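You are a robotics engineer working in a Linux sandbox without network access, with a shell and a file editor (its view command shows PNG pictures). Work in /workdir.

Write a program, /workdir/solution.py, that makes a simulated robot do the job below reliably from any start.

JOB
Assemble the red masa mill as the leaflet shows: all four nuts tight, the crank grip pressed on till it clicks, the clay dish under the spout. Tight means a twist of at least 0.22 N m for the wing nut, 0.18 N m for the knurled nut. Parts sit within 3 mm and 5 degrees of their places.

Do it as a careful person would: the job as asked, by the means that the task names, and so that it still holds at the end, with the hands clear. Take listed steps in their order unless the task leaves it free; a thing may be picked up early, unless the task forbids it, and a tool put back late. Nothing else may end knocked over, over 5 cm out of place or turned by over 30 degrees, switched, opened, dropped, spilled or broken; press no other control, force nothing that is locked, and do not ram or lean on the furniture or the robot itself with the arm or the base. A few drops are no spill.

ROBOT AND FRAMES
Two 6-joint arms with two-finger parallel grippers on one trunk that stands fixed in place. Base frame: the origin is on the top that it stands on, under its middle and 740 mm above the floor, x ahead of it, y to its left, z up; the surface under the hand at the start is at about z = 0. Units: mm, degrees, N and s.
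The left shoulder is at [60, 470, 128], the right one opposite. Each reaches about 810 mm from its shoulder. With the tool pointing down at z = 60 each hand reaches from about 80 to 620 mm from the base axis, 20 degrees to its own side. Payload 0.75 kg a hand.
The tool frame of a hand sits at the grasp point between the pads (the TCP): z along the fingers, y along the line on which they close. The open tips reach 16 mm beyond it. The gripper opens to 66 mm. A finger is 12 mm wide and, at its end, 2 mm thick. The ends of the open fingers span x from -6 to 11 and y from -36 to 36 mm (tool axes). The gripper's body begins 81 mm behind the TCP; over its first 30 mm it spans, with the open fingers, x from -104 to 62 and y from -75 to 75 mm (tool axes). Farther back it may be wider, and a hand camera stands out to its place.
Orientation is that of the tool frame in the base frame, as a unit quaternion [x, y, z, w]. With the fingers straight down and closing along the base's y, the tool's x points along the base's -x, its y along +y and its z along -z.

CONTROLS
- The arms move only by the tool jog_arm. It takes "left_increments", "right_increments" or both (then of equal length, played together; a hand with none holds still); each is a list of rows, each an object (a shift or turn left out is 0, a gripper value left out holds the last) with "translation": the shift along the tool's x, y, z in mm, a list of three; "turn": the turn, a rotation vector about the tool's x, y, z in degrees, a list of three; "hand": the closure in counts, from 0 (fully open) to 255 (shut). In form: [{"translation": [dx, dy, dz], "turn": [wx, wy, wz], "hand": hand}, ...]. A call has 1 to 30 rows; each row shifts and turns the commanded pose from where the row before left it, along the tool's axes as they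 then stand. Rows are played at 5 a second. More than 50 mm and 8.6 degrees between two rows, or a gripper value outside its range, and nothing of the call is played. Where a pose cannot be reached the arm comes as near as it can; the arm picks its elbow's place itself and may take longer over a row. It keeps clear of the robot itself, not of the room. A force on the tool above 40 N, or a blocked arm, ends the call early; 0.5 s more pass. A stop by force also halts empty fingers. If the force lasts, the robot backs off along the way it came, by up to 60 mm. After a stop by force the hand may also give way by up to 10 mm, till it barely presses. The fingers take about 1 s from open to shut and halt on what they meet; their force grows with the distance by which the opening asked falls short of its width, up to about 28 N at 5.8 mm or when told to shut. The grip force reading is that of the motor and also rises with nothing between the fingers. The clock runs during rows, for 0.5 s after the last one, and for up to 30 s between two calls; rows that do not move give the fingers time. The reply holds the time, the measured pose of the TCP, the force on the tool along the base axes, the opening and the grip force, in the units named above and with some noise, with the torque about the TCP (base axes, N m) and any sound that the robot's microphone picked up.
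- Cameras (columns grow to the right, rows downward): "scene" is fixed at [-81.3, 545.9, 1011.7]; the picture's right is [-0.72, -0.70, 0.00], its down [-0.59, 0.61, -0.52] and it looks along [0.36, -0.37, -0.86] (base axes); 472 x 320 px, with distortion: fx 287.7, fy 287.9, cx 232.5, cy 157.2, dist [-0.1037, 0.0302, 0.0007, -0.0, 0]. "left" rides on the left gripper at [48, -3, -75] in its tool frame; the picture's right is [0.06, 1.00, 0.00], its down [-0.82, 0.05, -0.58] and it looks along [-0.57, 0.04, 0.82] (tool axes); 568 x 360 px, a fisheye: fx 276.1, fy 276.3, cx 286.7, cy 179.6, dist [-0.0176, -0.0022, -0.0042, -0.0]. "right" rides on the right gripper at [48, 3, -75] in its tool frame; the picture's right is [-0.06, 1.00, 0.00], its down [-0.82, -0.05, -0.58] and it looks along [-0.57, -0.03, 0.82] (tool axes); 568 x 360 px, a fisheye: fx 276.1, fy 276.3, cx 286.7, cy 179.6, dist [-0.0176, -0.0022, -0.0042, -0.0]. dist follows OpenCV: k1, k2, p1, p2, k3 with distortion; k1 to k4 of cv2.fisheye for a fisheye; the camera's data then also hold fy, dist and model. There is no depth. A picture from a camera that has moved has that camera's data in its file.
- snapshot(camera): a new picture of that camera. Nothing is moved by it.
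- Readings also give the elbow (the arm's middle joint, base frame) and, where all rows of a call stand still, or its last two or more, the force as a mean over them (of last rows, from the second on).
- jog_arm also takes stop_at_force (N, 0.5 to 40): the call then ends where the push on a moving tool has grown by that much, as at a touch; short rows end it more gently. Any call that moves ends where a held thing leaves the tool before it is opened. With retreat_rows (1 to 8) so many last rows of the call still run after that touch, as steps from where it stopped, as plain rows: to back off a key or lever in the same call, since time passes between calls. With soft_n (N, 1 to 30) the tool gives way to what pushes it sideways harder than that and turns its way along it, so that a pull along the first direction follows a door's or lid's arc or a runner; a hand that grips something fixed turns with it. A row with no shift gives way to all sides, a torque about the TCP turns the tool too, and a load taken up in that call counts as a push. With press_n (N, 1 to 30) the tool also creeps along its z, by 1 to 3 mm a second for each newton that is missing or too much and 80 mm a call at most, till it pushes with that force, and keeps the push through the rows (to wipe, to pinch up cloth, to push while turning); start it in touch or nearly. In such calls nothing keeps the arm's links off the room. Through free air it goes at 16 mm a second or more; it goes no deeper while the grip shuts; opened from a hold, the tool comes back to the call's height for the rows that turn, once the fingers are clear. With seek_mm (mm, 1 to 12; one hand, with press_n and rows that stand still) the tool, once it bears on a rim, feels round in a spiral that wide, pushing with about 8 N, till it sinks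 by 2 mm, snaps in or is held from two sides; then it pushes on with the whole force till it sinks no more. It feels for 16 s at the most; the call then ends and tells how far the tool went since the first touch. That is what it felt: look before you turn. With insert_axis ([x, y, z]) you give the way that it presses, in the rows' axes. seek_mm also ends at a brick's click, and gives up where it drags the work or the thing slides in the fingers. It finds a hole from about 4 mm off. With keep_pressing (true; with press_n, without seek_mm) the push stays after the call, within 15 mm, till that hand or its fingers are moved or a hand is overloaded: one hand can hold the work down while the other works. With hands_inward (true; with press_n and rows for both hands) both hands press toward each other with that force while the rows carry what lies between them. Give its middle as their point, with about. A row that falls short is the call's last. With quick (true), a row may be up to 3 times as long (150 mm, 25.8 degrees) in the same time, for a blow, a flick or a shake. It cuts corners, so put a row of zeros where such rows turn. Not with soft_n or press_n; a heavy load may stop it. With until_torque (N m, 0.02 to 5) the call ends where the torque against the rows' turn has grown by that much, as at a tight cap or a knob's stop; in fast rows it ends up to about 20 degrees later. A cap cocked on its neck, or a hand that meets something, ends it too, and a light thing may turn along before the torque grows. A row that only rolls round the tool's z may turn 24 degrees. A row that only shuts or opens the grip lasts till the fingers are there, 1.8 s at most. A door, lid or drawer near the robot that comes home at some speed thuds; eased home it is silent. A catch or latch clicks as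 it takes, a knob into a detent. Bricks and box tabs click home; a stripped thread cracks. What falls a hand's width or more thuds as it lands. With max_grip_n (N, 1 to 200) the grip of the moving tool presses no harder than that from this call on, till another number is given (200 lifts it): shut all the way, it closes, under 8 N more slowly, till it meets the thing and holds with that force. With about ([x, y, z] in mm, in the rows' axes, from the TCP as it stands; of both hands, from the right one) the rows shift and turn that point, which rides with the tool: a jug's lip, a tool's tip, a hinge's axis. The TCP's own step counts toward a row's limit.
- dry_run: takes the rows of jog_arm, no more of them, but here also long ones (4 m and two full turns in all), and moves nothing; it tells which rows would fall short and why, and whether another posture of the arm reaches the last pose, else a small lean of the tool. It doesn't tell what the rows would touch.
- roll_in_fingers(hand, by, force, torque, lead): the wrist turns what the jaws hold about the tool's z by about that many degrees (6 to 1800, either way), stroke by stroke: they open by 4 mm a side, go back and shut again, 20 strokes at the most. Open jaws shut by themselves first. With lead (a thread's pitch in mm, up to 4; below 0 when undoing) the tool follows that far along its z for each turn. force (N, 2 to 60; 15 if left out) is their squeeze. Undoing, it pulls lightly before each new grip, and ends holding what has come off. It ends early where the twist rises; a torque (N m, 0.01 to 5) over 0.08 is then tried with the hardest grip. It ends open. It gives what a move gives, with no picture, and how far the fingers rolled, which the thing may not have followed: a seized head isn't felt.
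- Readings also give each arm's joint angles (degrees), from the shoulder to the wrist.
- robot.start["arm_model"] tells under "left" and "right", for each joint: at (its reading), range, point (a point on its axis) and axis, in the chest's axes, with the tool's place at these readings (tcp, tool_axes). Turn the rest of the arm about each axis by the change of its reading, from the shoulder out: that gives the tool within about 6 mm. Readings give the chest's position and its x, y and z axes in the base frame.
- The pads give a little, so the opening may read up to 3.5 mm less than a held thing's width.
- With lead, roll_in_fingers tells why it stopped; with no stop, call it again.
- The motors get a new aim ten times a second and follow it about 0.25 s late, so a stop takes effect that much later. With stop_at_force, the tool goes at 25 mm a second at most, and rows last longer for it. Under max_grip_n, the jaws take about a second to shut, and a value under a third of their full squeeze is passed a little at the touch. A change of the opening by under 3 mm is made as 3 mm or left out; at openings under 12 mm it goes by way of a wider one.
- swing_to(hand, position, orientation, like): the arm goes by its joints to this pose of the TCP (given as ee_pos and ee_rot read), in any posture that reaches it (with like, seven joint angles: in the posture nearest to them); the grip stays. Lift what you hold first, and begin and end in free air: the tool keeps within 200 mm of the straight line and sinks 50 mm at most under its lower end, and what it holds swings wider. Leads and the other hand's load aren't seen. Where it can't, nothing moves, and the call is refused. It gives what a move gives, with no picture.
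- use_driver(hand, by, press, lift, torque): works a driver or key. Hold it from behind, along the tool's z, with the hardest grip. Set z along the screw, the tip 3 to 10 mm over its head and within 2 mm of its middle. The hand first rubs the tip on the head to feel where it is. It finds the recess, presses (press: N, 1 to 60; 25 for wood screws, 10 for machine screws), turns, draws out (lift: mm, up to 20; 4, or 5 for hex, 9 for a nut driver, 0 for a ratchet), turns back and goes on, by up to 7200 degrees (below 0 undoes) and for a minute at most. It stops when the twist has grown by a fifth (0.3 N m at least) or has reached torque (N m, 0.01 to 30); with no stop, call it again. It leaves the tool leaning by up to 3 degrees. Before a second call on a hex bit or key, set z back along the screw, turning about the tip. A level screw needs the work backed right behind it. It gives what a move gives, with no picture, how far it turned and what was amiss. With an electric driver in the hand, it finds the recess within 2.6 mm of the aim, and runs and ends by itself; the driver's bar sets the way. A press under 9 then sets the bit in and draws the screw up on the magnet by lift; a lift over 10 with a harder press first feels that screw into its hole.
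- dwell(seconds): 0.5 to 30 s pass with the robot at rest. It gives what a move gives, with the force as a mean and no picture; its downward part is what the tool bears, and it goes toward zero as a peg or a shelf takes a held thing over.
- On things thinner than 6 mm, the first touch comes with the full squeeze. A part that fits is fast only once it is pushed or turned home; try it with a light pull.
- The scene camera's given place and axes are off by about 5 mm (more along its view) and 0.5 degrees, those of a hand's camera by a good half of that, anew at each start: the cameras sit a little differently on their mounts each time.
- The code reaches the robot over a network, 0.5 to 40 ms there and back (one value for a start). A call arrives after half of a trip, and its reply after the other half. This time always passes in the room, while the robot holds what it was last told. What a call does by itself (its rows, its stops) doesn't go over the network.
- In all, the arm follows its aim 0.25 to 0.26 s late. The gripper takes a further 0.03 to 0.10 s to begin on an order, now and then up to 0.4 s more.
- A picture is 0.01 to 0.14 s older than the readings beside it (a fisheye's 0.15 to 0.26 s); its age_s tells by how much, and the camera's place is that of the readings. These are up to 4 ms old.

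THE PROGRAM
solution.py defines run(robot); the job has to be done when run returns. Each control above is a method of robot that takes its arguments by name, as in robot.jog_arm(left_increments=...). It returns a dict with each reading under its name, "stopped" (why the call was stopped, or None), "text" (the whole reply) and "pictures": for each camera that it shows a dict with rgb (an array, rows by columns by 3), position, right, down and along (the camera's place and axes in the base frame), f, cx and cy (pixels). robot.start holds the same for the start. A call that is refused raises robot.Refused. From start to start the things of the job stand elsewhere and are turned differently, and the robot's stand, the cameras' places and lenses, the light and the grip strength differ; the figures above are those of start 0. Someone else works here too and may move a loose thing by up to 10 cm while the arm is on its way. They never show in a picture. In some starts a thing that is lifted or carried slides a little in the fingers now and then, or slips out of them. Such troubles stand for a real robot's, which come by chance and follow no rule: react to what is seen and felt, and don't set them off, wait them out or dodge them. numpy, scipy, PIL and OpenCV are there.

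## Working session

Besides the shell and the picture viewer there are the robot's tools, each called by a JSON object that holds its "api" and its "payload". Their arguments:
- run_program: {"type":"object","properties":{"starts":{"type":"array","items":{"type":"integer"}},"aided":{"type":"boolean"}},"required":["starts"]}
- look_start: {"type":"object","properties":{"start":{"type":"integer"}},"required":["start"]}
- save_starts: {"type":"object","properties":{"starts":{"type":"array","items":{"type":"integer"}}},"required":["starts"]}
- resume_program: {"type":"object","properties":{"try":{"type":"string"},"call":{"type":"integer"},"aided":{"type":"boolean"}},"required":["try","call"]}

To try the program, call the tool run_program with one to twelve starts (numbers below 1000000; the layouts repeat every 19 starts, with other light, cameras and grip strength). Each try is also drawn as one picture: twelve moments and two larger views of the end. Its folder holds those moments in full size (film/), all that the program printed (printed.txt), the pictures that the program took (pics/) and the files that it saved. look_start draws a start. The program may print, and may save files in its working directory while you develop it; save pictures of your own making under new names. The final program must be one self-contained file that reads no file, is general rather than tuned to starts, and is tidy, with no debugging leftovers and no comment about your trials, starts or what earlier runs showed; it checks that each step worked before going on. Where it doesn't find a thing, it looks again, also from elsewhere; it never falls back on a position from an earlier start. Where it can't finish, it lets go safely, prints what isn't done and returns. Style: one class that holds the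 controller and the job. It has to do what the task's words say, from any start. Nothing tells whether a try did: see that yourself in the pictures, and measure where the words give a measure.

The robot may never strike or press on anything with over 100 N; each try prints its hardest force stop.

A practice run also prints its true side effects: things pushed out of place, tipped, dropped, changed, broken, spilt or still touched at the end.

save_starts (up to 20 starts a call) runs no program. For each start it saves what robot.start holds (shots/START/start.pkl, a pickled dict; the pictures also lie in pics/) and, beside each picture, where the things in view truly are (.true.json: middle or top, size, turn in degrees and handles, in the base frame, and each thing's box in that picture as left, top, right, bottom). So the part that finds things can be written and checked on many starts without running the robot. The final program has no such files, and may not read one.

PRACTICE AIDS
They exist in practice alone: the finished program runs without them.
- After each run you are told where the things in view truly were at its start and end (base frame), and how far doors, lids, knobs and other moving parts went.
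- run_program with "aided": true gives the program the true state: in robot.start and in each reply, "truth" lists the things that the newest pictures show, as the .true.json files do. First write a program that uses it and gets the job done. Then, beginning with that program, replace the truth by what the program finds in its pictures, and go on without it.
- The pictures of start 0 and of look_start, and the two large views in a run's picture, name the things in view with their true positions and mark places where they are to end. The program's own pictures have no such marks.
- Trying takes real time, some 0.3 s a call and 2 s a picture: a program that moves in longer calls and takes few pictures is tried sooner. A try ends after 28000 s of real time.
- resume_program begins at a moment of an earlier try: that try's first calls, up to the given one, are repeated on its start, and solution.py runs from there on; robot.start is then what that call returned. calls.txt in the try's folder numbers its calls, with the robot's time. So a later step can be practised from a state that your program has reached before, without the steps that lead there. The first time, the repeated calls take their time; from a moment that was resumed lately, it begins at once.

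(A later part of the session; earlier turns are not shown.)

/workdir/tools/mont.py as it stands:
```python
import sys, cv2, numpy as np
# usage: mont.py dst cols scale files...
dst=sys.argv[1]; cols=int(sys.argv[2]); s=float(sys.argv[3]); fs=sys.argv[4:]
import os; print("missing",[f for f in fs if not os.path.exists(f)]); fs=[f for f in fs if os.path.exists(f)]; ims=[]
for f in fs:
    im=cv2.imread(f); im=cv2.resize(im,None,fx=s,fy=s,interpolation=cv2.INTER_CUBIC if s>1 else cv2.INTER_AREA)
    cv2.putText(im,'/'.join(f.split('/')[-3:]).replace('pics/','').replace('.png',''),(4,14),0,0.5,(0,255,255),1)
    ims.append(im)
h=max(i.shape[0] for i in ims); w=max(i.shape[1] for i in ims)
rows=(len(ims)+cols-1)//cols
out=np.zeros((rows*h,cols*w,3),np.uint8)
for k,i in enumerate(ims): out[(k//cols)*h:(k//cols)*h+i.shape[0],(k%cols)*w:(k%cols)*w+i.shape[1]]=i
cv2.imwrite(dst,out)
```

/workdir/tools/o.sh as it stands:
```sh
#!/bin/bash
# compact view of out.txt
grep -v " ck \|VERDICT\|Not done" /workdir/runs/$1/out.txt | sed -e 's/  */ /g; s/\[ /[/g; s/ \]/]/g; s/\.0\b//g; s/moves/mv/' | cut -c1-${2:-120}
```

{"api": "run_program", "payload": {"starts": [39,35,46,34,37,33,43,31,32,36], "aided": true}}

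```text
start 39: the program ran to its end; ended at 1136 s after 653 calls; force stops 0; side effects: mill dish is still touched; picture: runs/062_start39/film.png
truly, at the start (base frame, mm): bronze bush middle [348.0, -57.0, 11.0], turned -98.0 degrees; mill spindle middle [179.0, -323.0, 98.0], turned -108.0 degrees; masa wiper middle [190.0, 135.0, 9.0], turned -28.0 degrees; grinding plate middle [280.0, 318.0, 12.0], turned -100.0 degrees; corn hopper middle [462.0, 576.0, 35.0], turned -96.0 degrees; feed worm middle [364.0, -190.0, 17.0], turned -98.0 degrees; ring gasket middle [241.0, 506.0, 16.0], turned -72.0 degrees; upper plate middle [452.0, 352.0, 15.0], turned -90.0 degrees; bearing bridge middle [606.0, -149.0, 7.0], turned -78.0 degrees; nylon bush middle [305.0, -181.0, 12.0], turned -116.0 degrees; mill crank middle [505.0, -107.0, 15.0], turned -69.0 degrees; crank washer middle [194.0, -275.0, 39.0], turned -108.0 degrees; clay dish middle [375.0, -312.0, 19.0], turned -109.0 degrees; wing nut middle [175.0, 27.0, 10.0], turned 12.0 degrees; wing nut middle [157.0, -39.0, 10.0], turned 11.0 degrees; wing nut middle [253.0, -128.0, 10.0], turned 31.0 degrees
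truly, at the end (base frame, mm): bronze bush middle [348.0, -57.0, 11.0], turned -98.0 degrees; mill spindle middle [179.0, -323.0, 98.0], turned -108.0 degrees; masa wiper middle [213.0, 150.0, 9.0], turned -22.0 degrees; grinding plate middle [280.0, 318.0, 12.0], turned -100.0 degrees; corn hopper middle [462.0, 576.0, 35.0], turned -96.0 degrees; feed worm middle [364.0, -190.0, 17.0], turned -98.0 degrees; upper plate middle [388.0, 79.0, 109.0], turned 150.0 degrees; bearing bridge middle [606.0, -149.0, 7.0], turned -78.0 degrees; mill crank middle [505.0, -107.0, 15.0], turned -69.0 degrees; crank washer middle [194.0, -275.0, 39.0], turned -108.0 degrees; clay dish middle [245.0, 97.0, 29.0], turned 76.0 degrees; wing nut middle [351.0, 165.0, 113.0], turned -100.0 degrees; wing nut middle [351.0, 15.0, 113.0], turned 87.0 degrees; knurled nut middle [290.0, 22.0, 9.0], turned -73.0 degrees; crank grip middle [389.0, -110.0, 21.0], turned -74.0 degrees; gasket rest middle [242.0, 507.0, 7.0], turned -74.0 degrees
18 troubles; Not done: putting the dish under the spout; taking the hands away / VERDICT [('bronze bush', [348.0, -57.0, 11.0], 0.0, 0, -98.0), ('mill spindle', [179.0, -323.0, 98.0], 7.0, 0, /

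start 35: the program ran to its end; ended at 1131 s after 618 calls; force stops 0; side effects: none; picture: runs/062_start35/film.png
truly, at the start (base frame, mm): bronze bush middle [215.0, 37.0, 11.0], turned -87.0 degrees; mill spindle middle [180.0, -281.0, 98.0], turned -106.0 degrees; masa wiper middle [267.0, 148.0, 9.0], turned -37.0 degrees; grinding plate middle [288.0, 317.0, 12.0], turned -99.0 degrees; corn hopper middle [461.0, 548.0, 35.0], turned -92.0 degrees; feed worm middle [276.0, -126.0, 17.0], turned -87.0 degrees; ring gasket middle [257.0, 509.0, 16.0], turned -102.0 degrees; upper plate middle [452.0, 352.0, 15.0], turned -90.0 degrees; bearing bridge middle [496.0, -124.0, 7.0], turned -87.0 degrees; nylon bush middle [350.0, -215.0, 12.0], turned -98.0 degrees; mill crank middle [416.0, -145.0, 15.0], turned -85.0 degrees; crank washer middle [194.0, -233.0, 39.0], turned -106.0 degrees; clay dish middle [331.0, -334.0, 19.0], turned -126.0 degrees; wing nut middle [199.0, -42.0, 10.0], turned -18.0 degrees; wing nut middle [131.0, 42.0, 10.0], turned 16.0 degrees; wing nut middle [156.0, -85.0, 10.0], turned 18.0 degrees
truly, at the end (base frame, mm): bronze bush middle [215.0, 27.0, 11.0], turned -88.0 degrees; mill spindle middle [180.0, -281.0, 98.0], turned -106.0 degrees; masa wiper middle [293.0, 164.0, 9.0], turned -30.0 degrees; grinding plate middle [288.0, 317.0, 12.0], turned -99.0 degrees; corn hopper middle [461.0, 548.0, 35.0], turned -92.0 degrees; feed worm middle [276.0, -126.0, 17.0], turned -87.0 degrees; upper plate middle [389.0, 79.0, 109.0], turned 150.0 degrees; bearing bridge middle [496.0, -124.0, 7.0], turned -87.0 degrees; nylon bush middle [350.0, -215.0, 12.0], turned -98.0 degrees; mill crank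 middle [416.0, -145.0, 15.0], turned -85.0 degrees; crank washer middle [194.0, -233.0, 39.0], turned -106.0 degrees; clay dish middle [260.0, 39.0, 31.0], turned 26.0 degrees; wing nut middle [482.0, 90.0, 113.0], turned 56.0 degrees; wing nut middle [352.0, 15.0, 113.0], turned 102.0 degrees; wing nut middle [352.0, 165.0, 113.0], turned 147.0 degrees; knurled nut middle [287.0, -18.0, 9.0], turned 169.0 degrees
18 troubles; Not done: putting the dish under the spout; taking the hands away / VERDICT [('bronze bush', [215.0, 27.0, 11.0], 0.0, 0, -88.0), ('mill spindle', [180.0, -281.0, 98.0], 7.0, 0,  /

start 46: the program ran to its end; ended at 1120 s after 642 calls; force stops 0; side effects: none; picture: runs/062_start46/film.png
truly, at the start (base frame, mm): bronze bush middle [287.0, -91.0, 11.0], turned -62.0 degrees; mill spindle middle [192.0, -267.0, 98.0], turned -114.0 degrees; masa wiper middle [204.0, 141.0, 9.0], turned -49.0 degrees; grinding plate middle [252.0, 319.0, 12.0], turned -96.0 degrees; corn hopper middle [441.0, 541.0, 35.0], turned -99.0 degrees; feed worm middle [358.0, -188.0, 17.0], turned -69.0 degrees; ring gasket middle [257.0, 504.0, 16.0], turned -107.0 degrees; upper plate middle [452.0, 352.0, 15.0], turned -90.0 degrees; bearing bridge middle [559.0, -109.0, 7.0], turned -80.0 degrees; nylon bush middle [303.0, -188.0, 12.0], turned -82.0 degrees; mill crank middle [463.0, -103.0, 15.0], turned -115.0 degrees; crank washer middle [212.0, -221.0, 39.0], turned -114.0 degrees; clay dish middle [355.0, -296.0, 19.0], turned -92.0 degrees; wing nut middle [243.0, 14.0, 10.0], turned -7.0 degrees; wing nut middle [319.0, -1.0, 10.0], turned 17.0 degrees; wing nut middle [171.0, -98.0, 10.0], turned 49.0 degrees
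truly, at the end (base frame, mm): bronze bush middle [287.0, -91.0, 11.0], turned -62.0 degrees; mill spindle middle [192.0, -267.0, 98.0], turned -114.0 degrees; masa wiper middle [204.0, 141.0, 9.0], turned -49.0 degrees; grinding plate middle [252.0, 319.0, 12.0], turned -96.0 degrees; corn hopper middle [441.0, 541.0, 35.0], turned -99.0 degrees; feed worm middle [358.0, -188.0, 17.0], turned -69.0 degrees; upper plate middle [389.0, 80.0, 109.0], turned 150.0 degrees; bearing bridge middle [559.0, -109.0, 7.0], turned -80.0 degrees; nylon bush middle [303.0, -188.0, 12.0], turned -82.0 degrees; mill crank middle [463.0, -103.0, 15.0], turned -115.0 degrees; crank washer middle [212.0, -221.0, 39.0], turned -114.0 degrees; clay dish middle [355.0, -296.0, 19.0], turned -92.0 degrees; wing nut middle [352.0, 15.0, 113.0], turned -125.0 degrees; wing nut middle [482.0, 90.0, 113.0], turned 123.0 degrees; wing nut middle [352.0, 165.0, 113.0], turned 159.0 degrees; knurled nut middle [344.0, -46.0, 9.0], turned -97.0 degrees
18 troubles; Not done: tightening the wing nuts; putting the dish under the spout; taking the hands away / VERDICT [('bronze bush', [287.0, -91.0, 11.0], 0.0, 0, -62.0), ('mill spindle', [192.0, -267.0, 98.0], 7.0, 0, /

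start 34: the program ran to its end; ended at 309 s after 147 calls; force stops 0; side effects: none; picture: runs/062_start34/film.png
truly, at the start (base frame, mm): bronze bush middle [301.0, -47.0, 11.0], turned -94.0 degrees; mill spindle middle [146.0, -285.0, 98.0], turned -108.0 degrees; masa wiper middle [262.0, 131.0, 9.0], turned -42.0 degrees; grinding plate middle [260.0, 313.0, 12.0], turned -84.0 degrees; corn hopper middle [442.0, 556.0, 35.0], turned -106.0 degrees; feed worm middle [302.0, -121.0, 17.0], turned -79.0 degrees; ring gasket middle [247.0, 478.0, 16.0], turned -104.0 degrees; upper plate middle [448.0, 337.0, 15.0], turned -92.0 degrees; bearing bridge middle [498.0, -251.0, 7.0], turned -96.0 degrees; nylon bush middle [221.0, -92.0, 12.0], turned -119.0 degrees; mill crank middle [425.0, -172.0, 15.0], turned -96.0 degrees; crank washer middle [161.0, -237.0, 39.0], turned -108.0 degrees; clay dish middle [392.0, -329.0, 19.0], turned -86.0 degrees; wing nut middle [196.0, 11.0, 10.0], turned -36.0 degrees; wing nut middle [161.0, -57.0, 10.0], turned 17.0 degrees; wing nut middle [233.0, -45.0, 10.0], turned -11.0 degrees
truly, at the end (base frame, mm): bronze bush middle [301.0, -47.0, 11.0], turned -94.0 degrees; mill spindle middle [146.0, -285.0, 98.0], turned -108.0 degrees; masa wiper middle [262.0, 131.0, 9.0], turned -42.0 degrees; grinding plate middle [260.0, 313.0, 12.0], turned -84.0 degrees; corn hopper middle [442.0, 556.0, 35.0], turned -106.0 degrees; feed worm middle [302.0, -121.0, 17.0], turned -79.0 degrees; ring gasket middle [394.0, 90.0, 92.0], turned 152.0 degrees; upper plate middle [448.0, 337.0, 15.0], turned -92.0 degrees; bearing bridge middle [498.0, -251.0, 7.0], turned -96.0 degrees; nylon bush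 middle [221.0, -92.0, 12.0], turned -119.0 degrees; mill crank middle [425.0, -172.0, 15.0], turned -96.0 degrees; crank washer middle [161.0, -237.0, 39.0], turned -108.0 degrees; clay dish middle [392.0, -329.0, 19.0], turned -86.0 degrees; wing nut middle [196.0, 11.0, 10.0], turned -36.0 degrees; wing nut middle [161.0, -57.0, 10.0], turned 17.0 degrees; wing nut middle [233.0, -45.0, 10.0], turned -11.0 degrees
6 troubles; Not done: fitting the gasket; fitting the upper plate; fitting the wing nut; running the wing nuts down; tight / VERDICT [('bronze bush', [301.0, -47.0, 11.0], 0.0, 0, -94.0), ('mill spindle', [146.0, -285.0, 98.0], 7.0, 0, /

start 37: the program ran to its end; ended at 1244 s after 668 calls; force stops 0; side effects: mill wing nut1 is still touched; mill dish is still touched; picture: runs/062_start37/film.png
truly, at the start (base frame, mm): bronze bush middle [340.0, -48.0, 11.0], turned -89.0 degrees; mill spindle middle [130.0, -199.0, 98.0], turned -109.0 degrees; masa wiper middle [213.0, 135.0, 9.0], turned -64.0 degrees; grinding plate middle [247.0, 320.0, 12.0], turned -76.0 degrees; corn hopper middle [447.0, 578.0, 35.0], turned -106.0 degrees; feed worm middle [167.0, -12.0, 17.0], turned -66.0 degrees; ring gasket middle [248.0, 512.0, 16.0], turned -79.0 degrees; upper plate middle [452.0, 352.0, 15.0], turned -90.0 degrees; bearing bridge middle [545.0, -223.0, 7.0], turned -65.0 degrees; nylon bush middle [247.0, -222.0, 12.0], turned -88.0 degrees; mill crank middle [501.0, -22.0, 15.0], turned -60.0 degrees; crank washer middle [146.0, -151.0, 39.0], turned -109.0 degrees; clay dish middle [328.0, -333.0, 19.0], turned -76.0 degrees; wing nut middle [281.0, -57.0, 10.0], turned -1.0 degrees; wing nut middle [202.0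, -80.0, 10.0], turned -15.0 degrees; wing nut middle [363.0, -106.0, 10.0], turned 20.0 degrees
truly, at the end (base frame, mm): bronze bush middle [340.0, -48.0, 11.0], turned -89.0 degrees; mill spindle middle [130.0, -199.0, 98.0], turned -109.0 degrees; masa wiper middle [241.0, 149.0, 9.0], turned -60.0 degrees; grinding plate middle [247.0, 320.0, 12.0], turned -76.0 degrees; corn hopper middle [447.0, 578.0, 35.0], turned -106.0 degrees; feed worm middle [167.0, -12.0, 17.0], turned -66.0 degrees; upper plate middle [388.0, 80.0, 109.0], turned 150.0 degrees; bearing bridge middle [545.0, -223.0, 7.0], turned -65.0 degrees; nylon bush middle [247.0, -222.0, 12.0], turned -88.0 degrees; mill crank middle [501.0, -22.0, 15.0], turned -60.0 degrees; crank washer middle [146.0, -151.0, 39.0], turned -109.0 degrees; clay dish middle [241.0, 76.0, 36.0], turned 126.0 degrees; wing nut middle [482.0, 90.0, 113.0], turned -138.0 degrees; wing nut middle [351.0, 15.0, 113.0], turned 58.0 degrees; wing nut middle [351.0, 165.0, 113.0], turned -54.0 degrees; knurled nut middle [288.0, -7.0, 9.0], turned -113.0 degrees
20 troubles; Not done: putting the dish under the spout; taking the hands away / VERDICT [('bronze bush', [340.0, -48.0, 11.0], 0.0, 0, -89.0), ('mill spindle', [130.0, -199.0, 98.0], 7.0, 0, /

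start 33: the program ran to its end; ended at 852 s after 554 calls; force stops 0; side effects: none; picture: runs/062_start33/film.png
truly, at the start (base frame, mm): bronze bush middle [309.0, -49.0, 11.0], turned -80.0 degrees; mill spindle middle [158.0, -283.0, 98.0], turned -123.0 degrees; masa wiper middle [237.0, 141.0, 9.0], turned -48.0 degrees; grinding plate middle [256.0, 327.0, 12.0], turned -78.0 degrees; corn hopper middle [440.0, 547.0, 35.0], turned -93.0 degrees; feed worm middle [288.0, -122.0, 17.0], turned -92.0 degrees; ring gasket middle [249.0, 507.0, 16.0], turned -91.0 degrees; upper plate middle [452.0, 352.0, 15.0], turned -90.0 degrees; bearing bridge middle [502.0, -215.0, 7.0], turned -84.0 degrees; nylon bush middle [369.0, -231.0, 12.0], turned -106.0 degrees; mill crank middle [421.0, -156.0, 15.0], turned -92.0 degrees; crank washer middle [185.0, -241.0, 39.0], turned -123.0 degrees; clay dish middle [303.0, -331.0, 19.0], turned -98.0 degrees; wing nut middle [166.0, 28.0, 10.0], turned -31.0 degrees; wing nut middle [194.0, -64.0, 10.0], turned 9.0 degrees; wing nut middle [213.0, -172.0, 10.0], turned 31.0 degrees
truly, at the end (base frame, mm): bronze bush middle [395.0, 91.0, 60.0], turned -82.0 degrees; mill spindle middle [395.0, 90.0, 140.0], turned 84.0 degrees; masa wiper middle [255.0, 164.0, 9.0], turned -32.0 degrees; grinding plate middle [256.0, 327.0, 12.0], turned -78.0 degrees; corn hopper middle [440.0, 547.0, 35.0], turned -93.0 degrees; feed worm middle [288.0, -122.0, 17.0], turned -92.0 degrees; ring gasket middle [249.0, 507.0, 16.0], turned -91.0 degrees; upper plate middle [452.0, 352.0, 15.0], turned -90.0 degrees; bearing bridge middle [396.0, 90.0, 187.0], turned -90.0 degrees; nylon bush middle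 [396.0, 89.0, 192.0], turned -15.0 degrees; mill crank middle [396.0, 34.0, 218.0], turned -90.0 degrees; crank washer middle [395.0, 89.0, 220.0], turned 130.0 degrees; clay dish middle [274.0, 89.0, 19.0], turned 62.0 degrees; wing nut middle [166.0, 28.0, 10.0], turned -31.0 degrees; wing nut middle [194.0, -64.0, 10.0], turned 9.0 degrees; wing nut middle [213.0, -172.0, 10.0], turned 31.0 degrees
0 troubles; The mill is assembled. / VERDICT [('masa wiper', [255.0, 164.0, 9.0], 0.0, 0, -32.0), ('grinding plate', [256.0, 327.0, 12.0], 0.0, 0,  /

start 43: the program ran to its end; ended at 844 s after 514 calls; force stops 0; side effects: mill dish is still touched; picture: runs/062_start43/film.png
truly, at the start (base frame, mm): bronze bush middle [336.0, -58.0, 11.0], turned -87.0 degrees; mill spindle middle [224.0, -331.0, 98.0], turned -121.0 degrees; masa wiper middle [238.0, 162.0, 9.0], turned -33.0 degrees; grinding plate middle [220.0, 318.0, 12.0], turned -105.0 degrees; corn hopper middle [453.0, 546.0, 35.0], turned -82.0 degrees; feed worm middle [367.0, -200.0, 17.0], turned -85.0 degrees; ring gasket middle [257.0, 490.0, 16.0], turned -100.0 degrees; upper plate middle [452.0, 352.0, 15.0], turned -90.0 degrees; bearing bridge middle [557.0, -201.0, 7.0], turned -103.0 degrees; nylon bush middle [260.0, -176.0, 12.0], turned -96.0 degrees; mill crank middle [442.0, -125.0, 15.0], turned -94.0 degrees; crank washer middle [250.0, -288.0, 39.0], turned -121.0 degrees; clay dish middle [394.0, -305.0, 19.0], turned -114.0 degrees; wing nut middle [345.0, -108.0, 10.0], turned -35.0 degrees; wing nut middle [141.0, -27.0, 10.0], turned -20.0 degrees; wing nut middle [204.0, -179.0, 10.0], turned 0.0 degrees
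truly, at the end (base frame, mm): bronze bush middle [395.0, 90.0, 60.0], turned 76.0 degrees; mill spindle middle [395.0, 89.0, 140.0], turned 84.0 degrees; masa wiper middle [250.0, 174.0, 9.0], turned -31.0 degrees; grinding plate middle [220.0, 318.0, 12.0], turned -105.0 degrees; corn hopper middle [453.0, 546.0, 35.0], turned -82.0 degrees; ring gasket middle [257.0, 490.0, 16.0], turned -100.0 degrees; upper plate middle [452.0, 352.0, 15.0], turned -90.0 degrees; bearing bridge middle [395.0, 90.0, 187.0], turned -90.0 degrees; nylon bush middle [395.0, 89.0, 192.0], turned -54.0 degrees; mill crank middle [396.0, 33.0, 218.0], turned -90.0 degrees; crank washer middle [396.0, 88.0, 220.0], turned 114.0 degrees; clay dish middle [299.0, 81.0, 21.0], turned 57.0 degrees; wing nut middle [141.0, -27.0, 10.0], turned -20.0 degrees; wing nut middle [204.0, -179.0, 10.0], turned 0.0 degrees; knurled nut middle [395.0, 88.0, 230.0], turned 174.0 degrees; crank grip middle [396.0, -22.0, 231.0], turned -158.0 degrees
19 troubles; Not done: putting the dish under the spout; taking the hands away / VERDICT [('masa wiper', [250.0, 174.0, 9.0], 0.0, 0, -31.0), ('grinding plate', [220.0, 318.0, 12.0], 0.0, 0,  /

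start 31: the program ran to its end; ended at 846 s after 546 calls; force stops 0; side effects: none; picture: runs/062_start31/film.png
truly, at the start (base frame, mm): bronze bush middle [303.0, -48.0, 11.0], turned -70.0 degrees; mill spindle middle [134.0, -230.0, 98.0], turned -76.0 degrees; masa wiper middle [288.0, 165.0, 9.0], turned -20.0 degrees; grinding plate middle [213.0, 318.0, 12.0], turned -103.0 degrees; corn hopper middle [450.0, 555.0, 35.0], turned -97.0 degrees; feed worm middle [357.0, -198.0, 17.0], turned -67.0 degrees; ring gasket middle [246.0, 504.0, 16.0], turned -67.0 degrees; upper plate middle [449.0, 367.0, 15.0], turned -92.0 degrees; bearing bridge middle [623.0, -120.0, 7.0], turned -64.0 degrees; nylon bush middle [224.0, -209.0, 12.0], turned -72.0 degrees; mill crank middle [444.0, -120.0, 15.0], turned -125.0 degrees; crank washer middle [122.0, -181.0, 39.0], turned -76.0 degrees; clay dish middle [281.0, -309.0, 19.0], turned -97.0 degrees; wing nut middle [279.0, -118.0, 10.0], turned -31.0 degrees; wing nut middle [166.0, 53.0, 10.0], turned 14.0 degrees; wing nut middle [167.0, -77.0, 10.0], turned 40.0 degrees
truly, at the end (base frame, mm): bronze bush middle [395.0, 91.0, 60.0], turned 22.0 degrees; mill spindle middle [395.0, 90.0, 140.0], turned 86.0 degrees; masa wiper middle [288.0, 190.0, 9.0], turned 12.0 degrees; grinding plate middle [213.0, 318.0, 12.0], turned -103.0 degrees; corn hopper middle [450.0, 555.0, 35.0], turned -97.0 degrees; feed worm middle [357.0, -198.0, 17.0], turned -67.0 degrees; ring gasket middle [246.0, 504.0, 16.0], turned -67.0 degrees; upper plate middle [449.0, 367.0, 15.0], turned -92.0 degrees; bearing bridge middle [395.0, 90.0, 187.0], turned -90.0 degrees; nylon bush middle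 [395.0, 89.0, 192.0], turned -18.0 degrees; mill crank middle [396.0, 34.0, 218.0], turned -89.0 degrees; crank washer middle [395.0, 89.0, 220.0], turned 131.0 degrees; clay dish middle [276.0, 89.0, 19.0], turned 61.0 degrees; wing nut middle [279.0, -118.0, 10.0], turned -31.0 degrees; wing nut middle [166.0, 53.0, 10.0], turned 14.0 degrees; wing nut middle [167.0, -77.0, 10.0], turned 40.0 degrees
0 troubles; The mill is assembled. / VERDICT [('masa wiper', [288.0, 190.0, 9.0], 0.0, 0, 12.0), ('grinding plate', [213.0, 318.0, 12.0], 0.0, 0, - /

start 32: the program ran to its end; ended at 951 s after 593 calls; force stops 0; side effects: mill dish is still touched; picture: runs/062_start32/film.png
truly, at the start (base frame, mm): bronze bush middle [308.0, -51.0, 11.0], turned -95.0 degrees; mill spindle middle [275.0, -332.0, 98.0], turned -99.0 degrees; masa wiper middle [279.0, 124.0, 9.0], turned -37.0 degrees; grinding plate middle [219.0, 329.0, 12.0], turned -104.0 degrees; corn hopper middle [465.0, 563.0, 35.0], turned -93.0 degrees; feed worm middle [301.0, -136.0, 17.0], turned -51.0 degrees; ring gasket middle [247.0, 499.0, 16.0], turned -71.0 degrees; upper plate middle [445.0, 357.0, 15.0], turned -89.0 degrees; bearing bridge middle [573.0, -85.0, 7.0], turned -64.0 degrees; nylon bush middle [204.0, -205.0, 12.0], turned -86.0 degrees; mill crank middle [425.0, -138.0, 15.0], turned -106.0 degrees; crank washer middle [283.0, -283.0, 39.0], turned -99.0 degrees; clay dish middle [402.0, -337.0, 19.0], turned -101.0 degrees; wing nut middle [156.0, 79.0, 10.0], turned 12.0 degrees; wing nut middle [193.0, -24.0, 10.0], turned 1.0 degrees; wing nut middle [204.0, -88.0, 10.0], turned 16.0 degrees
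truly, at the end (base frame, mm): bronze bush middle [395.0, 90.0, 60.0], turned -1.0 degrees; mill spindle middle [395.0, 89.0, 140.0], turned -5.0 degrees; masa wiper middle [282.0, 185.0, 9.0], turned 24.0 degrees; grinding plate middle [219.0, 329.0, 12.0], turned -104.0 degrees; corn hopper middle [465.0, 563.0, 35.0], turned -93.0 degrees; feed worm middle [301.0, -136.0, 17.0], turned -51.0 degrees; ring gasket middle [247.0, 499.0, 16.0], turned -71.0 degrees; upper plate middle [445.0, 357.0, 15.0], turned -89.0 degrees; bearing bridge middle [395.0, 90.0, 187.0], turned -90.0 degrees; nylon bush middle [395.0, 89.0, 192.0], turned -16.0 degrees; mill crank middle [396.0, 33.0, 218.0], turned -89.0 degrees; crank washer middle [395.0, 88.0, 220.0], turned -43.0 degrees; clay dish middle [278.0, 93.0, 24.0], turned 148.0 degrees; wing nut middle [156.0, 79.0, 10.0], turned 12.0 degrees; wing nut middle [193.0, -24.0, 10.0], turned 1.0 degrees; knurled nut middle [395.0, 88.0, 230.0], turned 99.0 degrees
18 troubles; Not done: putting the dish under the spout; taking the hands away / VERDICT [('masa wiper', [282.0, 185.0, 9.0], 0.0, 0, 24.0), ('grinding plate', [219.0, 329.0, 12.0], 0.0, 0, - /

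start 36: the program ran to its end; ended at 892 s after 562 calls; force stops 0; side effects: none; picture: runs/062_start36/film.png
truly, at the start (base frame, mm): bronze bush middle [290.0, -53.0, 11.0], turned -82.0 degrees; mill spindle middle [212.0, -279.0, 98.0], turned -116.0 degrees; masa wiper middle [258.0, 132.0, 9.0], turned -51.0 degrees; grinding plate middle [250.0, 320.0, 12.0], turned -109.0 degrees; corn hopper middle [437.0, 550.0, 35.0], turned -74.0 degrees; feed worm middle [277.0, -122.0, 17.0], turned -84.0 degrees; ring gasket middle [257.0, 478.0, 16.0], turned -88.0 degrees; upper plate middle [446.0, 360.0, 15.0], turned -89.0 degrees; bearing bridge middle [504.0, -246.0, 7.0], turned -103.0 degrees; nylon bush middle [192.0, -146.0, 12.0], turned -121.0 degrees; mill crank middle [415.0, -139.0, 15.0], turned -94.0 degrees; crank washer middle [234.0, -234.0, 39.0], turned -116.0 degrees; clay dish middle [361.0, -341.0, 19.0], turned -84.0 degrees; wing nut middle [171.0, 1.0, 10.0], turned -38.0 degrees; wing nut middle [225.0, -93.0, 10.0], turned -40.0 degrees; wing nut middle [118.0, -112.0, 10.0], turned 30.0 degrees
truly, at the end (base frame, mm): bronze bush middle [395.0, 90.0, 60.0], turned -106.0 degrees; mill spindle middle [395.0, 89.0, 140.0], turned 85.0 degrees; masa wiper middle [268.0, 176.0, 9.0], turned -35.0 degrees; grinding plate middle [250.0, 320.0, 12.0], turned -109.0 degrees; corn hopper middle [437.0, 550.0, 35.0], turned -74.0 degrees; feed worm middle [277.0, -122.0, 17.0], turned -84.0 degrees; ring gasket middle [257.0, 478.0, 16.0], turned -88.0 degrees; upper plate middle [446.0, 360.0, 15.0], turned -89.0 degrees; bearing bridge middle [395.0, 90.0, 187.0], turned -90.0 degrees; nylon bush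 middle [395.0, 89.0, 192.0], turned -54.0 degrees; mill crank middle [395.0, 34.0, 218.0], turned -90.0 degrees; crank washer middle [395.0, 88.0, 220.0], turned 88.0 degrees; clay dish middle [269.0, 91.0, 19.0], turned 87.0 degrees; wing nut middle [171.0, 1.0, 10.0], turned -38.0 degrees; wing nut middle [225.0, -93.0, 10.0], turned -40.0 degrees; wing nut middle [118.0, -112.0, 10.0], turned 30.0 degrees
18 troubles; Not done: putting the dish under the spout; taking the hands away / VERDICT [('masa wiper', [268.0, 176.0, 9.0], 0.0, 0, -35.0), ('grinding plate', [250.0, 320.0, 12.0], 0.0, 0,  /
```

```bash
cd /workdir; for n in 39 35 46 37; do echo "== $n"; grep "twist\|MISS\|Trouble\| ck 1[0-9]" runs/062_start$n/out.txt | sed -e 's/  */ /g; s/cpu.*//; s/twist/T/' | cut -c1-70 | uniq -c | sed 's/^ *1 //' | head -40 | tr '\n' ';'; echo; done; echo; tools/o.sh 062_start34 130 | head -30
```

```text
== 39
[241 430s] T 0.29 by 118 w 17.9;[310 585s] T 0.26 by 182 w 17.5;[313 588s] ck 10 call 313 ;[400 730s] T 0.50 by 58 w 13.3;[403 733s] ck 11 call 403 ;[427 782s] T 0.61 by 105 w 14.4;[430 784s] ck 12 call 430 ;[541 957s] T 0.38 by 87 w 14.1;[556 971s] T 0.51 by 30 w 14.1;[559 974s] ck 13 call 559 ;[577 1004s] T 0.56 by 34 w 13.7;[580 1007s] ck 14 call 580 ;[595 1033s] T 0.58 by 16 w 14.4;[598 1036s] ck 15 call 598 ;[613 1063s] T 0.54 by 23 w 14.8;[616 1066s] ck 16 call 616 ;      6 Trouble: out of real time;[650 1136s] ck 17 call 650 ;      6 Trouble: out of real time;[650 1136s] ck 18 call 650 ;      6 Trouble: out of real time;
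== 35
[342 674s] ck 10 call 342 ;[430 809s] T 0.62 by 32 w 13.2;[433 812s] ck 11 call 433 ;[460 863s] T 0.76 by 53 w 15.3;[463 866s] ck 12 call 463 ;[483 905s] T 0.51 by 80 w 14.1;[486 908s] ck 13 call 486 ;[499 934s] T 0.61 by 35 w 13.8;[502 937s] ck 14 call 502 ;[517 970s] MISS w 17.4;[528 979s] T 0.57 by 36 w 15.3;[531 982s] ck 15 call 531 ;[547 1010s] T 0.50 by 31 w 15.3;[550 1013s] ck 16 call 550 ;Trouble: the dish does not show in the hand;Trouble: the right arm cannot reach along its way;Trouble: the right arm stopped: stopped in row 6 (right hand): the hel;      3 Trouble: out of real time;[615 1130s] ck 17 call 615 ;      6 Trouble: out of real time;[615 1130s] ck 18 call 615 ;      6 Trouble: out of real time;
== 46
[315 606s] T 0.27 by 28 w 20.5;[342 663s] T 0.26 by 190 w 19.0;[345 666s] ck 10 call 345 ;[425 792s] T 0.53 by 50 w 12.7;[428 795s] ck 11 call 428 ;[519 931s] T 0.55 by 64 w 14.6;[522 934s] ck 12 call 522 ;[635 1102s] T 0.54 by 86 w 13.8;[638 1105s] ck 13 call 638 ;      6 Trouble: out of real time;[639 1119s] ck 14 call 639 ;      6 Trouble: out of real time;[639 1119s] ck 15 call 639 ;      6 Trouble: out of real time;
== 37
Trouble: the upper plate sticks above its seat;Trouble: the left fingers closed to 2.9 mm, not to 13 mm;[439 856s] ck 10 call 439 ;[498 955s] T 0.50 by 51 w 12.9;[501 958s] ck 11 call 501 ;[530 1010s] T 0.53 by 46 w 13.8;[533 1012s] ck 12 call 533 ;[561 1058s] T 0.53 by 111 w 14.2;[564 1062s] ck 13 call 564 ;[582 1094s] T 0.56 by 36 w 13.3;[585 1097s] ck 14 call 585 ;[599 1123s] T 0.60 by 29 w 14.2;[602 1126s] ck 15 call 602 ;[616 1152s] T 0.55 by 28 w 15.0;[619 1155s] ck 16 call 619 ;      6 Trouble: out of real time;[665 1244s] ck 17 call 665 ;      6 Trouble: out of real time;[665 1244s] ck 18 call 665 ;      6 Trouble: out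 of real time;

[44 83s] gasket [257. 476.] l 4.9 -20@165 -> -20@59 drop 8 
[68 150s] down 8 [-0.2 -0.1 8.1 -0.1 0. -0.5] [0.6, -0.2, 1.2]
[72 152s] ratings [91 92 91 39]
Trouble: the gasket has not come to rest on its seat
[72 152s] RECOVER {'put_back': False} [(16.6, None), (66, None)]
[76 157s] gasket [401. 84.] l 7.2 30@-45 -> 30@-61 drop 8 
Trouble: the left fingers closed to 13.3 mm, not to 9 mm
[83 175s] RECOVER {'put_back': True} [(13.3, None), (66, None)]
[88 180s] gasket [400. 87.] l 7.5 30@-90 -> 30@-61 drop 8 
Trouble: the left fingers closed to 13.7 mm, not to 9 mm
[96 197s] RECOVER {'put_back': False} [(13.7, None), (66, None)]
[101 201s] gasket [400. 86.] l 8.9 -20@-90 -> -20@-106 drop 8 
Trouble: the left fingers closed to 14.4 mm, not to 9 mm
[107 221s] RECOVER {'put_back': True} [(14.4, None), (66, None)]
[112 225s] gasket [399. 87.] l 8.7 30@-90 -> 30@-61 drop 8 
Trouble: the left fingers closed to 13.8 mm, not to 9 mm
[119 248s] RECOVER {'put_back': False} [(13.8, None), (66, None)]
[124 252s] gasket [400. 87.] l 9.5 -20@45 -> -20@59 drop 4 
[134 278s] SLIP [-6. 0. 20.1 -0. 7. 0.]
Trouble: the gasket does not show in the hand
[138 289s] RECOVER {'giving_up': True} [(0, 'gasket'), (66, None)]
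```

```bash
cd /workdir; for n in 33 43 31 32 36; do echo "== $n"; grep "stroke" runs/062_start$n/log.txt | sed -e 's/  */ /g; s/stroke 0 //; s/\[[^]]*\]$//; s/q6 [-0-9]* //' | cut -d' ' -f3- | tr '\n' ';'; echo;  grep "fingers 0 -> 2[5-9]" runs/062_start$n/log.txt | tail -2 | cut -c1-120; done
```

```text
== 33
T 0.05 by 214 w 25.6 ;T 0.06 by 214 w 25.9 ;T 0.10 by 214 w 25.6 ;T 0.06 by 213 w 25.9 ;T 0.03 by 214 w 25.9 ;T 0.04 by 214 w 25.6 ;T 0.06 by 213 w 25.9 ;T 0.05 by 213 w 25.9 ;T 0.12 by 214 w 25.6 ;T 0.09 by 214 w 25.9 ;T 0.34 by 88 w 25.9 ;T 0.36 by 21 w 25.9 ;
[408 664s] fingers 0 -> 25.9 1.2 s [  0.4   0.6 229.2] 4@-44 yz -0.04 33.0 [ 0.  -0.5  3.3]
[419 678s] fingers 0 -> 27.0 0.9 s [  0.4   0.  227.3] 4@-46 yz -0.04 32.3 [ 2.5 -0.5  3.8]
== 43
T 0.08 by 213 w 26.0 ;T 0.08 by 214 w 25.7 ;T 0.09 by 213 w 25.7 ;T 0.04 by 213 w 26.0 ;T 0.07 by 213 w 26.0 ;T 0.07 by 214 w 26.0 ;T 0.04 by 213 w 26.0 ;T 0.08 by 214 w 26.0 ;T 0.05 by 214 w 25.7 ;T 0.13 by 213 w 26.0 ;T 0.35 by 76 w 26.0 ;T 0.43 by 15 w 26.0 ;
[407 680s] fingers 0 -> 26.4 1.0 s [  0.4  -1.2 231.1] 8@-46 yz -0.11 28.2 [-0.7  0.3  0.6]
[418 693s] fingers 0 -> 26.4 0.9 s [  0.4  -1.  232.1] 8@-46 yz -0.11 28.3 [-2.8  2.9 -0.5]
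== 31
T 0.06 by 214 w 26.1 ;T 0.05 by 214 w 26.1 ;T 0.06 by 213 w 26.1 ;T 0.00 by 213 w 26.1 ;T 0.06 by 213 w 26.1 ;T 0.03 by 214 w 26.1 ;T 0.02 by 213 w 26.1 ;T 0.09 by 213 w 26.1 ;T 0.14 by 214 w 25.8 ;T 0.14 by 213 w 25.8 ;T 0.43 by 15 w 26.1 ;T 0.46 by 12 w 26.1 ;
[412 684s] fingers 0 -> 26.1 1.1 s [ -1.2   1.  228. ] 3@-39 yz -0.04 23.0 [-2.2  3.9  0.8]
[433 714s] fingers 0 -> 25.2 0.9 s [ 64.6 -74.8  22.6] 40@105 yz -0.01 23.1 [5.3 4.1 0.4]
== 32
T 0.08 by 214 w 26.7 ;T 0.04 by 214 w 27.0 ;T 0.03 by 214 w 27.0 ;T 0.03 by 213 w 26.0 ;T 0.06 by 214 w 26.0 ;T 0.03 by 214 w 26.0 ;T 0.06 by 213 w 26.0 ;T 0.04 by 214 w 26.0 ;T 0.09 by 213 w 26.0 ;T 0.08 by 213 w 26.0 ;T 0.37 by 118 w 26.4 ;T 0.46 by 20 w 26.0 ;
[415 688s] fingers 0 -> 26.4 1.1 s [  1.1   1.2 231. ] 4@-41 yz -0.05 25.8 [-2.2  3.3 -0.1]
[429 704s] fingers 0 -> 26.7 0.9 s [  1.4   0.4 229.7] 4@-46 yz -0.05 26.2 [0.  0.  4.5]
== 36
T 0.05 by 214 w 26.9 ;T 0.07 by 214 w 25.9 ;T 0.05 by 214 w 25.9 ;T 0.03 by 214 w 25.9 ;T 0.03 by 213 w 25.9 ;T 0.04 by 213 w 25.9 ;T 0.06 by 214 w 25.9 ;T 0.05 by 213 w 25.8 ;T 0.09 by 213 w 25.8 ;T 0.19 by 213 w 25.8 ;T 0.45 by 63 w 25.9 ;T 0.36 by 26 w 25.8 ;
[389 675s] fingers 0 -> 26.1 1.1 s [ -0.1   0.8 228.8] 4@-43 yz -0.05 33.3 [-3.6  5.3  0.2]
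[397 686s] fingers 0 -> 26.9 1.0 s [ -0.8   1.4 228.8] 4@-45 yz -0.05 33.4 [-4.3  5.3  0.2]
```

```bash
cd /workdir; grep "^\[\(6[0-9]\|7[0-9]\) " runs/062_start34/log.txt | grep fit | cut -c1-130; grep -B3 -A8 "gasket has not" runs/061_start32/out.txt | sed -e 's/  */ /g' | cut -c1-140; grep -h -A3 "gasket \[" runs/06[12]_start*/out.txt | grep -h "ratings\|inspect" | sed -e 's/  */ /g' | cut -c1-60 | tr '\n' ';'; ls runs/062_start34/fits | grep gasket | tr '\n' ' '; ls runs/061_start32/fits | grep gasket | tr '\n' ' '
```

```text
[72 152s] fit 71 l mill OK sup 0.39 n 380 sur 1.2 d [-0.2 -0.3  0.1  0.  -0.1  0.2] dist 221
[72 152s] fit 72 r mill OK sup 0.54 n 464 sur 0.5 d [ 0.  -0.  -0.2 -0.  -0.  -0.1] dist 331
[72 152s] fit 71 l gasket OK sup 0.92 n 377 sur 3.5 d [ 2.4 -0.3  6.1  0.5 -0.1 -0. ] dist 135
[72 152s] fit 72 r gasket OK sup 0.72 n 278 sur 2.3 d [ 0.   0.3 -2.2  0.4 -0.1  0. ] dist 270
[278 488s] gasket [246. 498.] l 9.3 -20@-165 -> -20@60 drop 4.0 
[302 535s] down 4.0 [ 0.1 0.9 4.8 -0.1 0. 0. ] [0.4, -0.7, 6.7]
[306 537s] ratings [84 85 80]
Trouble: the gasket has not come to rest on its seat
[306 537s] RECOVER {'put_back': True} [(15.8, None), (66.0, None)]
[311 542s] gasket [395. 89.] l 7.6 30@-45 -> 30@-60 drop 8.0 
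Trouble: the left fingers closed to 13.6 mm, not to 9 mm
[318 559s] RECOVER {'put_back': False} [(13.6, None), (66.0, None)]
[323 563s] gasket [396. 91.] l 10.2 30@-90 -> 30@-60 drop 4.0 
[330 584s] SLIP [ 9.9 0. 17.4 0. 0. 0. ]
[345 618s] down 4.0 [-1.7 -0.3 4.2 -0.3 0.1 -0.4] [0.2, -1.1, 1.6]
[349 620s] ratings [84 85 46]
[268 480s] ratings [85 85 84 49];[268 480s] inspect [-0.9 -2. 2.2 -0.5 0.8 0. ] [([393.0, 92.;[306 537s] ratings [84 85 80];[349 620s] ratings [84 85 46];[280 471s] ratings [85 85 84 47];[280 471s] inspect [1.9 0.3 1.7 1.2 0.2 0. ] [([394.0, 89.0];[290 482s] ratings [92 92 88 42];[290 482s] inspect [1.7 0.7 0.7 0.7 0.1 0. ] [([395.0, 89.0];[264 458s] ratings [88 88 83 53];[264 458s] inspect [0.1 0.6 0.9 0.7 0.7 0. ] [([395.0, 91.0];[304 551s] ratings [94 94 87 44];[304 551s] inspect [ 0.5 -0.1 0.3 0.4 -0.1 0. ] [([395.0, 90;[266 466s] ratings [84 84 82 41];[266 466s] inspect [1.2 0.5 0.4 1.1 0.3 0. ] [([395.0, 89.0];[262 440s] ratings [83 85 83 45];[262 440s] inspect [1. 1.5 0.7 0.5 0.1 0. ] [([395.0, 89.0],;[308 546s] ratings [92 92 89 42];[308 546s] inspect [-0.2 1.3 -0.2 0.4 -0.1 -0. ] [([396.0, 9;[294 488s] ratings [88 88 86 40];[294 488s] inspect [ 1.4 -0.1 0.7 0.6 0.3 0. ] [([394.0, 89.;[72 152s] ratings [91 92 91 39];[71 149s] ratings [87 88 87 50];[71 149s] inspect [2.3 0.7 2.4 0.6 0.2 0. ] [([394.0, 90.0],;[73 153s] ratings [81 77 77 45];[73 153s] inspect [0.8 0.7 0.5 1.1 0.5 0. ] [([395.0, 90.0],;[71 148s] ratings [82 82 79 45];[71 148s] inspect [0.2 1.6 1.1 0.5 0.2 0. ] [([396.0, 90.0],;[72 150s] ratings [89 89 86 45];[72 150s] inspect [1.3 0.2 1.3 0.3 0.3 0. ] [([394.0, 91.0],;0005_gasket.jpg 0018_gasket.jpg 0044_gasket.jpg 0048_gasket.jpg 0053_gasket.jpg 0056_gasket.jpg 0057_gasket.jpg 0071_gasket.jpg 0072_gasket.jpg 0080_gasket.jpg 0090_gasket.jpg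 0104_gasket.jpg 0116_gasket.jpg 0126_gasket.jpg 0134_gasket.jpg 0137_gasket.jpg 0138_gasket.jpg 0005_gasket.jpg 0018_gasket.jpg 0045_gasket.jpg 0244_gasket.jpg 0256_gasket.jpg 0270_gasket.jpg 0281_gasket.jpg 0286_gasket.jpg 0289_gasket.jpg 0290_gasket.jpg 0305_gasket.jpg 0306_gasket.jpg 0315_gasket.jpg 0325_gasket.jpg 0330_gasket.jpg 0333_gasket.jpg 0334_gasket.jpg 0348_gasket.jpg 0349_gasket.jpg 
```

```bash
cd /workdir; python tools/mont.py v/m.png 4 0.95 runs/062_start34/fits/{0071,0072,0080}_gasket.jpg runs/061_start32/fits/{0305,0306}_gasket.jpg $(ls runs/062_start39/fits/007*gasket.jpg) $(ls runs/061_start35/fits/*gasket.jpg | tail -1); grep -h -A3 "gasket \[" runs/06[12]_start*/out.txt | grep -h "inspect" | sed -e 's/  */ /g' | cut -c1-100; grep -h "fit.*gasket" runs/061_start3[1-9]/log.txt | awk '$9>0' | grep -v "dist [3-9][0-9][0-9]" | tail -0; for n in 31 32 33 34 35 36 37 39; do grep "fit.*gasket" runs/061_start$n/log.txt | tail -2 | sed -e 's/  */ /g' | cut -d' ' -f5- | tr '\n' ' '; echo; done
```

```text
missing []
[268 480s] inspect [-0.9 -2. 2.2 -0.5 0.8 0. ] [([393.0, 92.0], [90.0, 97.0], 175.0, 1)]
[280 471s] inspect [1.9 0.3 1.7 1.2 0.2 0. ] [([394.0, 89.0], [90.0, 94.0], 161.0, 0)]
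[290 482s] inspect [1.7 0.7 0.7 0.7 0.1 0. ] [([395.0, 89.0], [90.0, 94.0], 137.0, 0)]
[264 458s] inspect [0.1 0.6 0.9 0.7 0.7 0. ] [([395.0, 91.0], [90.0, 94.0], 138.0, 0)]
[304 551s] inspect [ 0.5 -0.1 0.3 0.4 -0.1 0. ] [([395.0, 90.0], [90.0, 94.0], 162.0, 0)]
[266 466s] inspect [1.2 0.5 0.4 1.1 0.3 0. ] [([395.0, 89.0], [90.0, 94.0], 179.0, 0)]
[262 440s] inspect [1. 1.5 0.7 0.5 0.1 0. ] [([395.0, 89.0], [90.0, 94.0], 161.0, 0)]
[308 546s] inspect [-0.2 1.3 -0.2 0.4 -0.1 -0. ] [([396.0, 90.0], [90.0, 94.0], 141.0, 0)]
[294 488s] inspect [ 1.4 -0.1 0.7 0.6 0.3 0. ] [([394.0, 89.0], [90.0, 94.0], 147.0, 0)]
[71 149s] inspect [2.3 0.7 2.4 0.6 0.2 0. ] [([394.0, 90.0], [90.0, 94.0], 139.0, 0)]
[73 153s] inspect [0.8 0.7 0.5 1.1 0.5 0. ] [([395.0, 90.0], [90.0, 94.0], 179.0, 0)]
[71 148s] inspect [0.2 1.6 1.1 0.5 0.2 0. ] [([396.0, 90.0], [90.0, 94.0], 162.0, 0)]
[72 150s] inspect [1.3 0.2 1.3 0.3 0.3 0. ] [([394.0, 91.0], [90.0, 94.0], 147.0, 0)]
l gasket OK sup 0.85 n 335 sur 2.2 d [-1. -2.4 4.3 -0.6 0.5 -0. ] dist 131 r gasket OK sup 0.74 n 250 sur 2.5 d [ 0.6 -0.8 -0.4 -0.4 0.4 0. ] dist 274 
l gasket OK sup 0.85 n 253 sur 1.8 d [-0.7 1.2 2.9 -0.1 0.2 0. ] dist 138 r gasket OK sup 0.73 n 248 sur 2.4 d [-0.2 -0.2 -1.4 0.1 -0.2 0. ] dist 273 
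l gasket OK sup 0.85 n 341 sur 2.5 d [ 1.7 -0.3 4.3 0.6 -0.3 -0. ] dist 139 r gasket OK sup 0.64 n 245 sur 1.3 d [ 0.1 -0.2 -0.9 0.3 0.4 0. ] dist 270 
l gasket OK sup 0.92 n 352 sur 1.9 d [ 1.7 -0.3 3.1 0.3 0.1 -0. ] dist 136 r gasket OK sup 0.80 n 288 sur 1.6 d [-0.1 0.6 -1.5 0.2 -0.1 0. ] dist 273 
l gasket OK sup 0.88 n 332 sur 2.2 d [ 0.2 -0.4 5.1 -0. -0.1 -0. ] dist 143 r gasket OK sup 0.73 n 240 sur 3.0 d [ 0.7 -0.1 -1.9 0.3 0.8 0. ] dist 273 
l gasket OK sup 0.94 n 349 sur 1.1 d [ 0.5 -0.9 2. 0.3 -0.3 -0. ] dist 151 r gasket OK sup 0.62 n 238 sur 1.1 d [-0.6 0.5 -1.1 0. 0. -0. ] dist 273 
l gasket OK sup 0.85 n 317 sur 1.9 d [ 1. -0.4 3.3 0.5 -0.2 -0. ] dist 131 r gasket OK sup 0.67 n 234 sur 2.0 d [ 0.3 0.5 -1.6 0.5 0.5 0. ] dist 272 
l gasket OK sup 0.84 n 344 sur 1.5 d [1.2 0.8 2.9 0.1 0.5 0. ] dist 153 r gasket OK sup 0.76 n 242 sur 1.3 d [-0.7 -0.2 -1.4 0.4 -0.5 0. ] dist 273 
```

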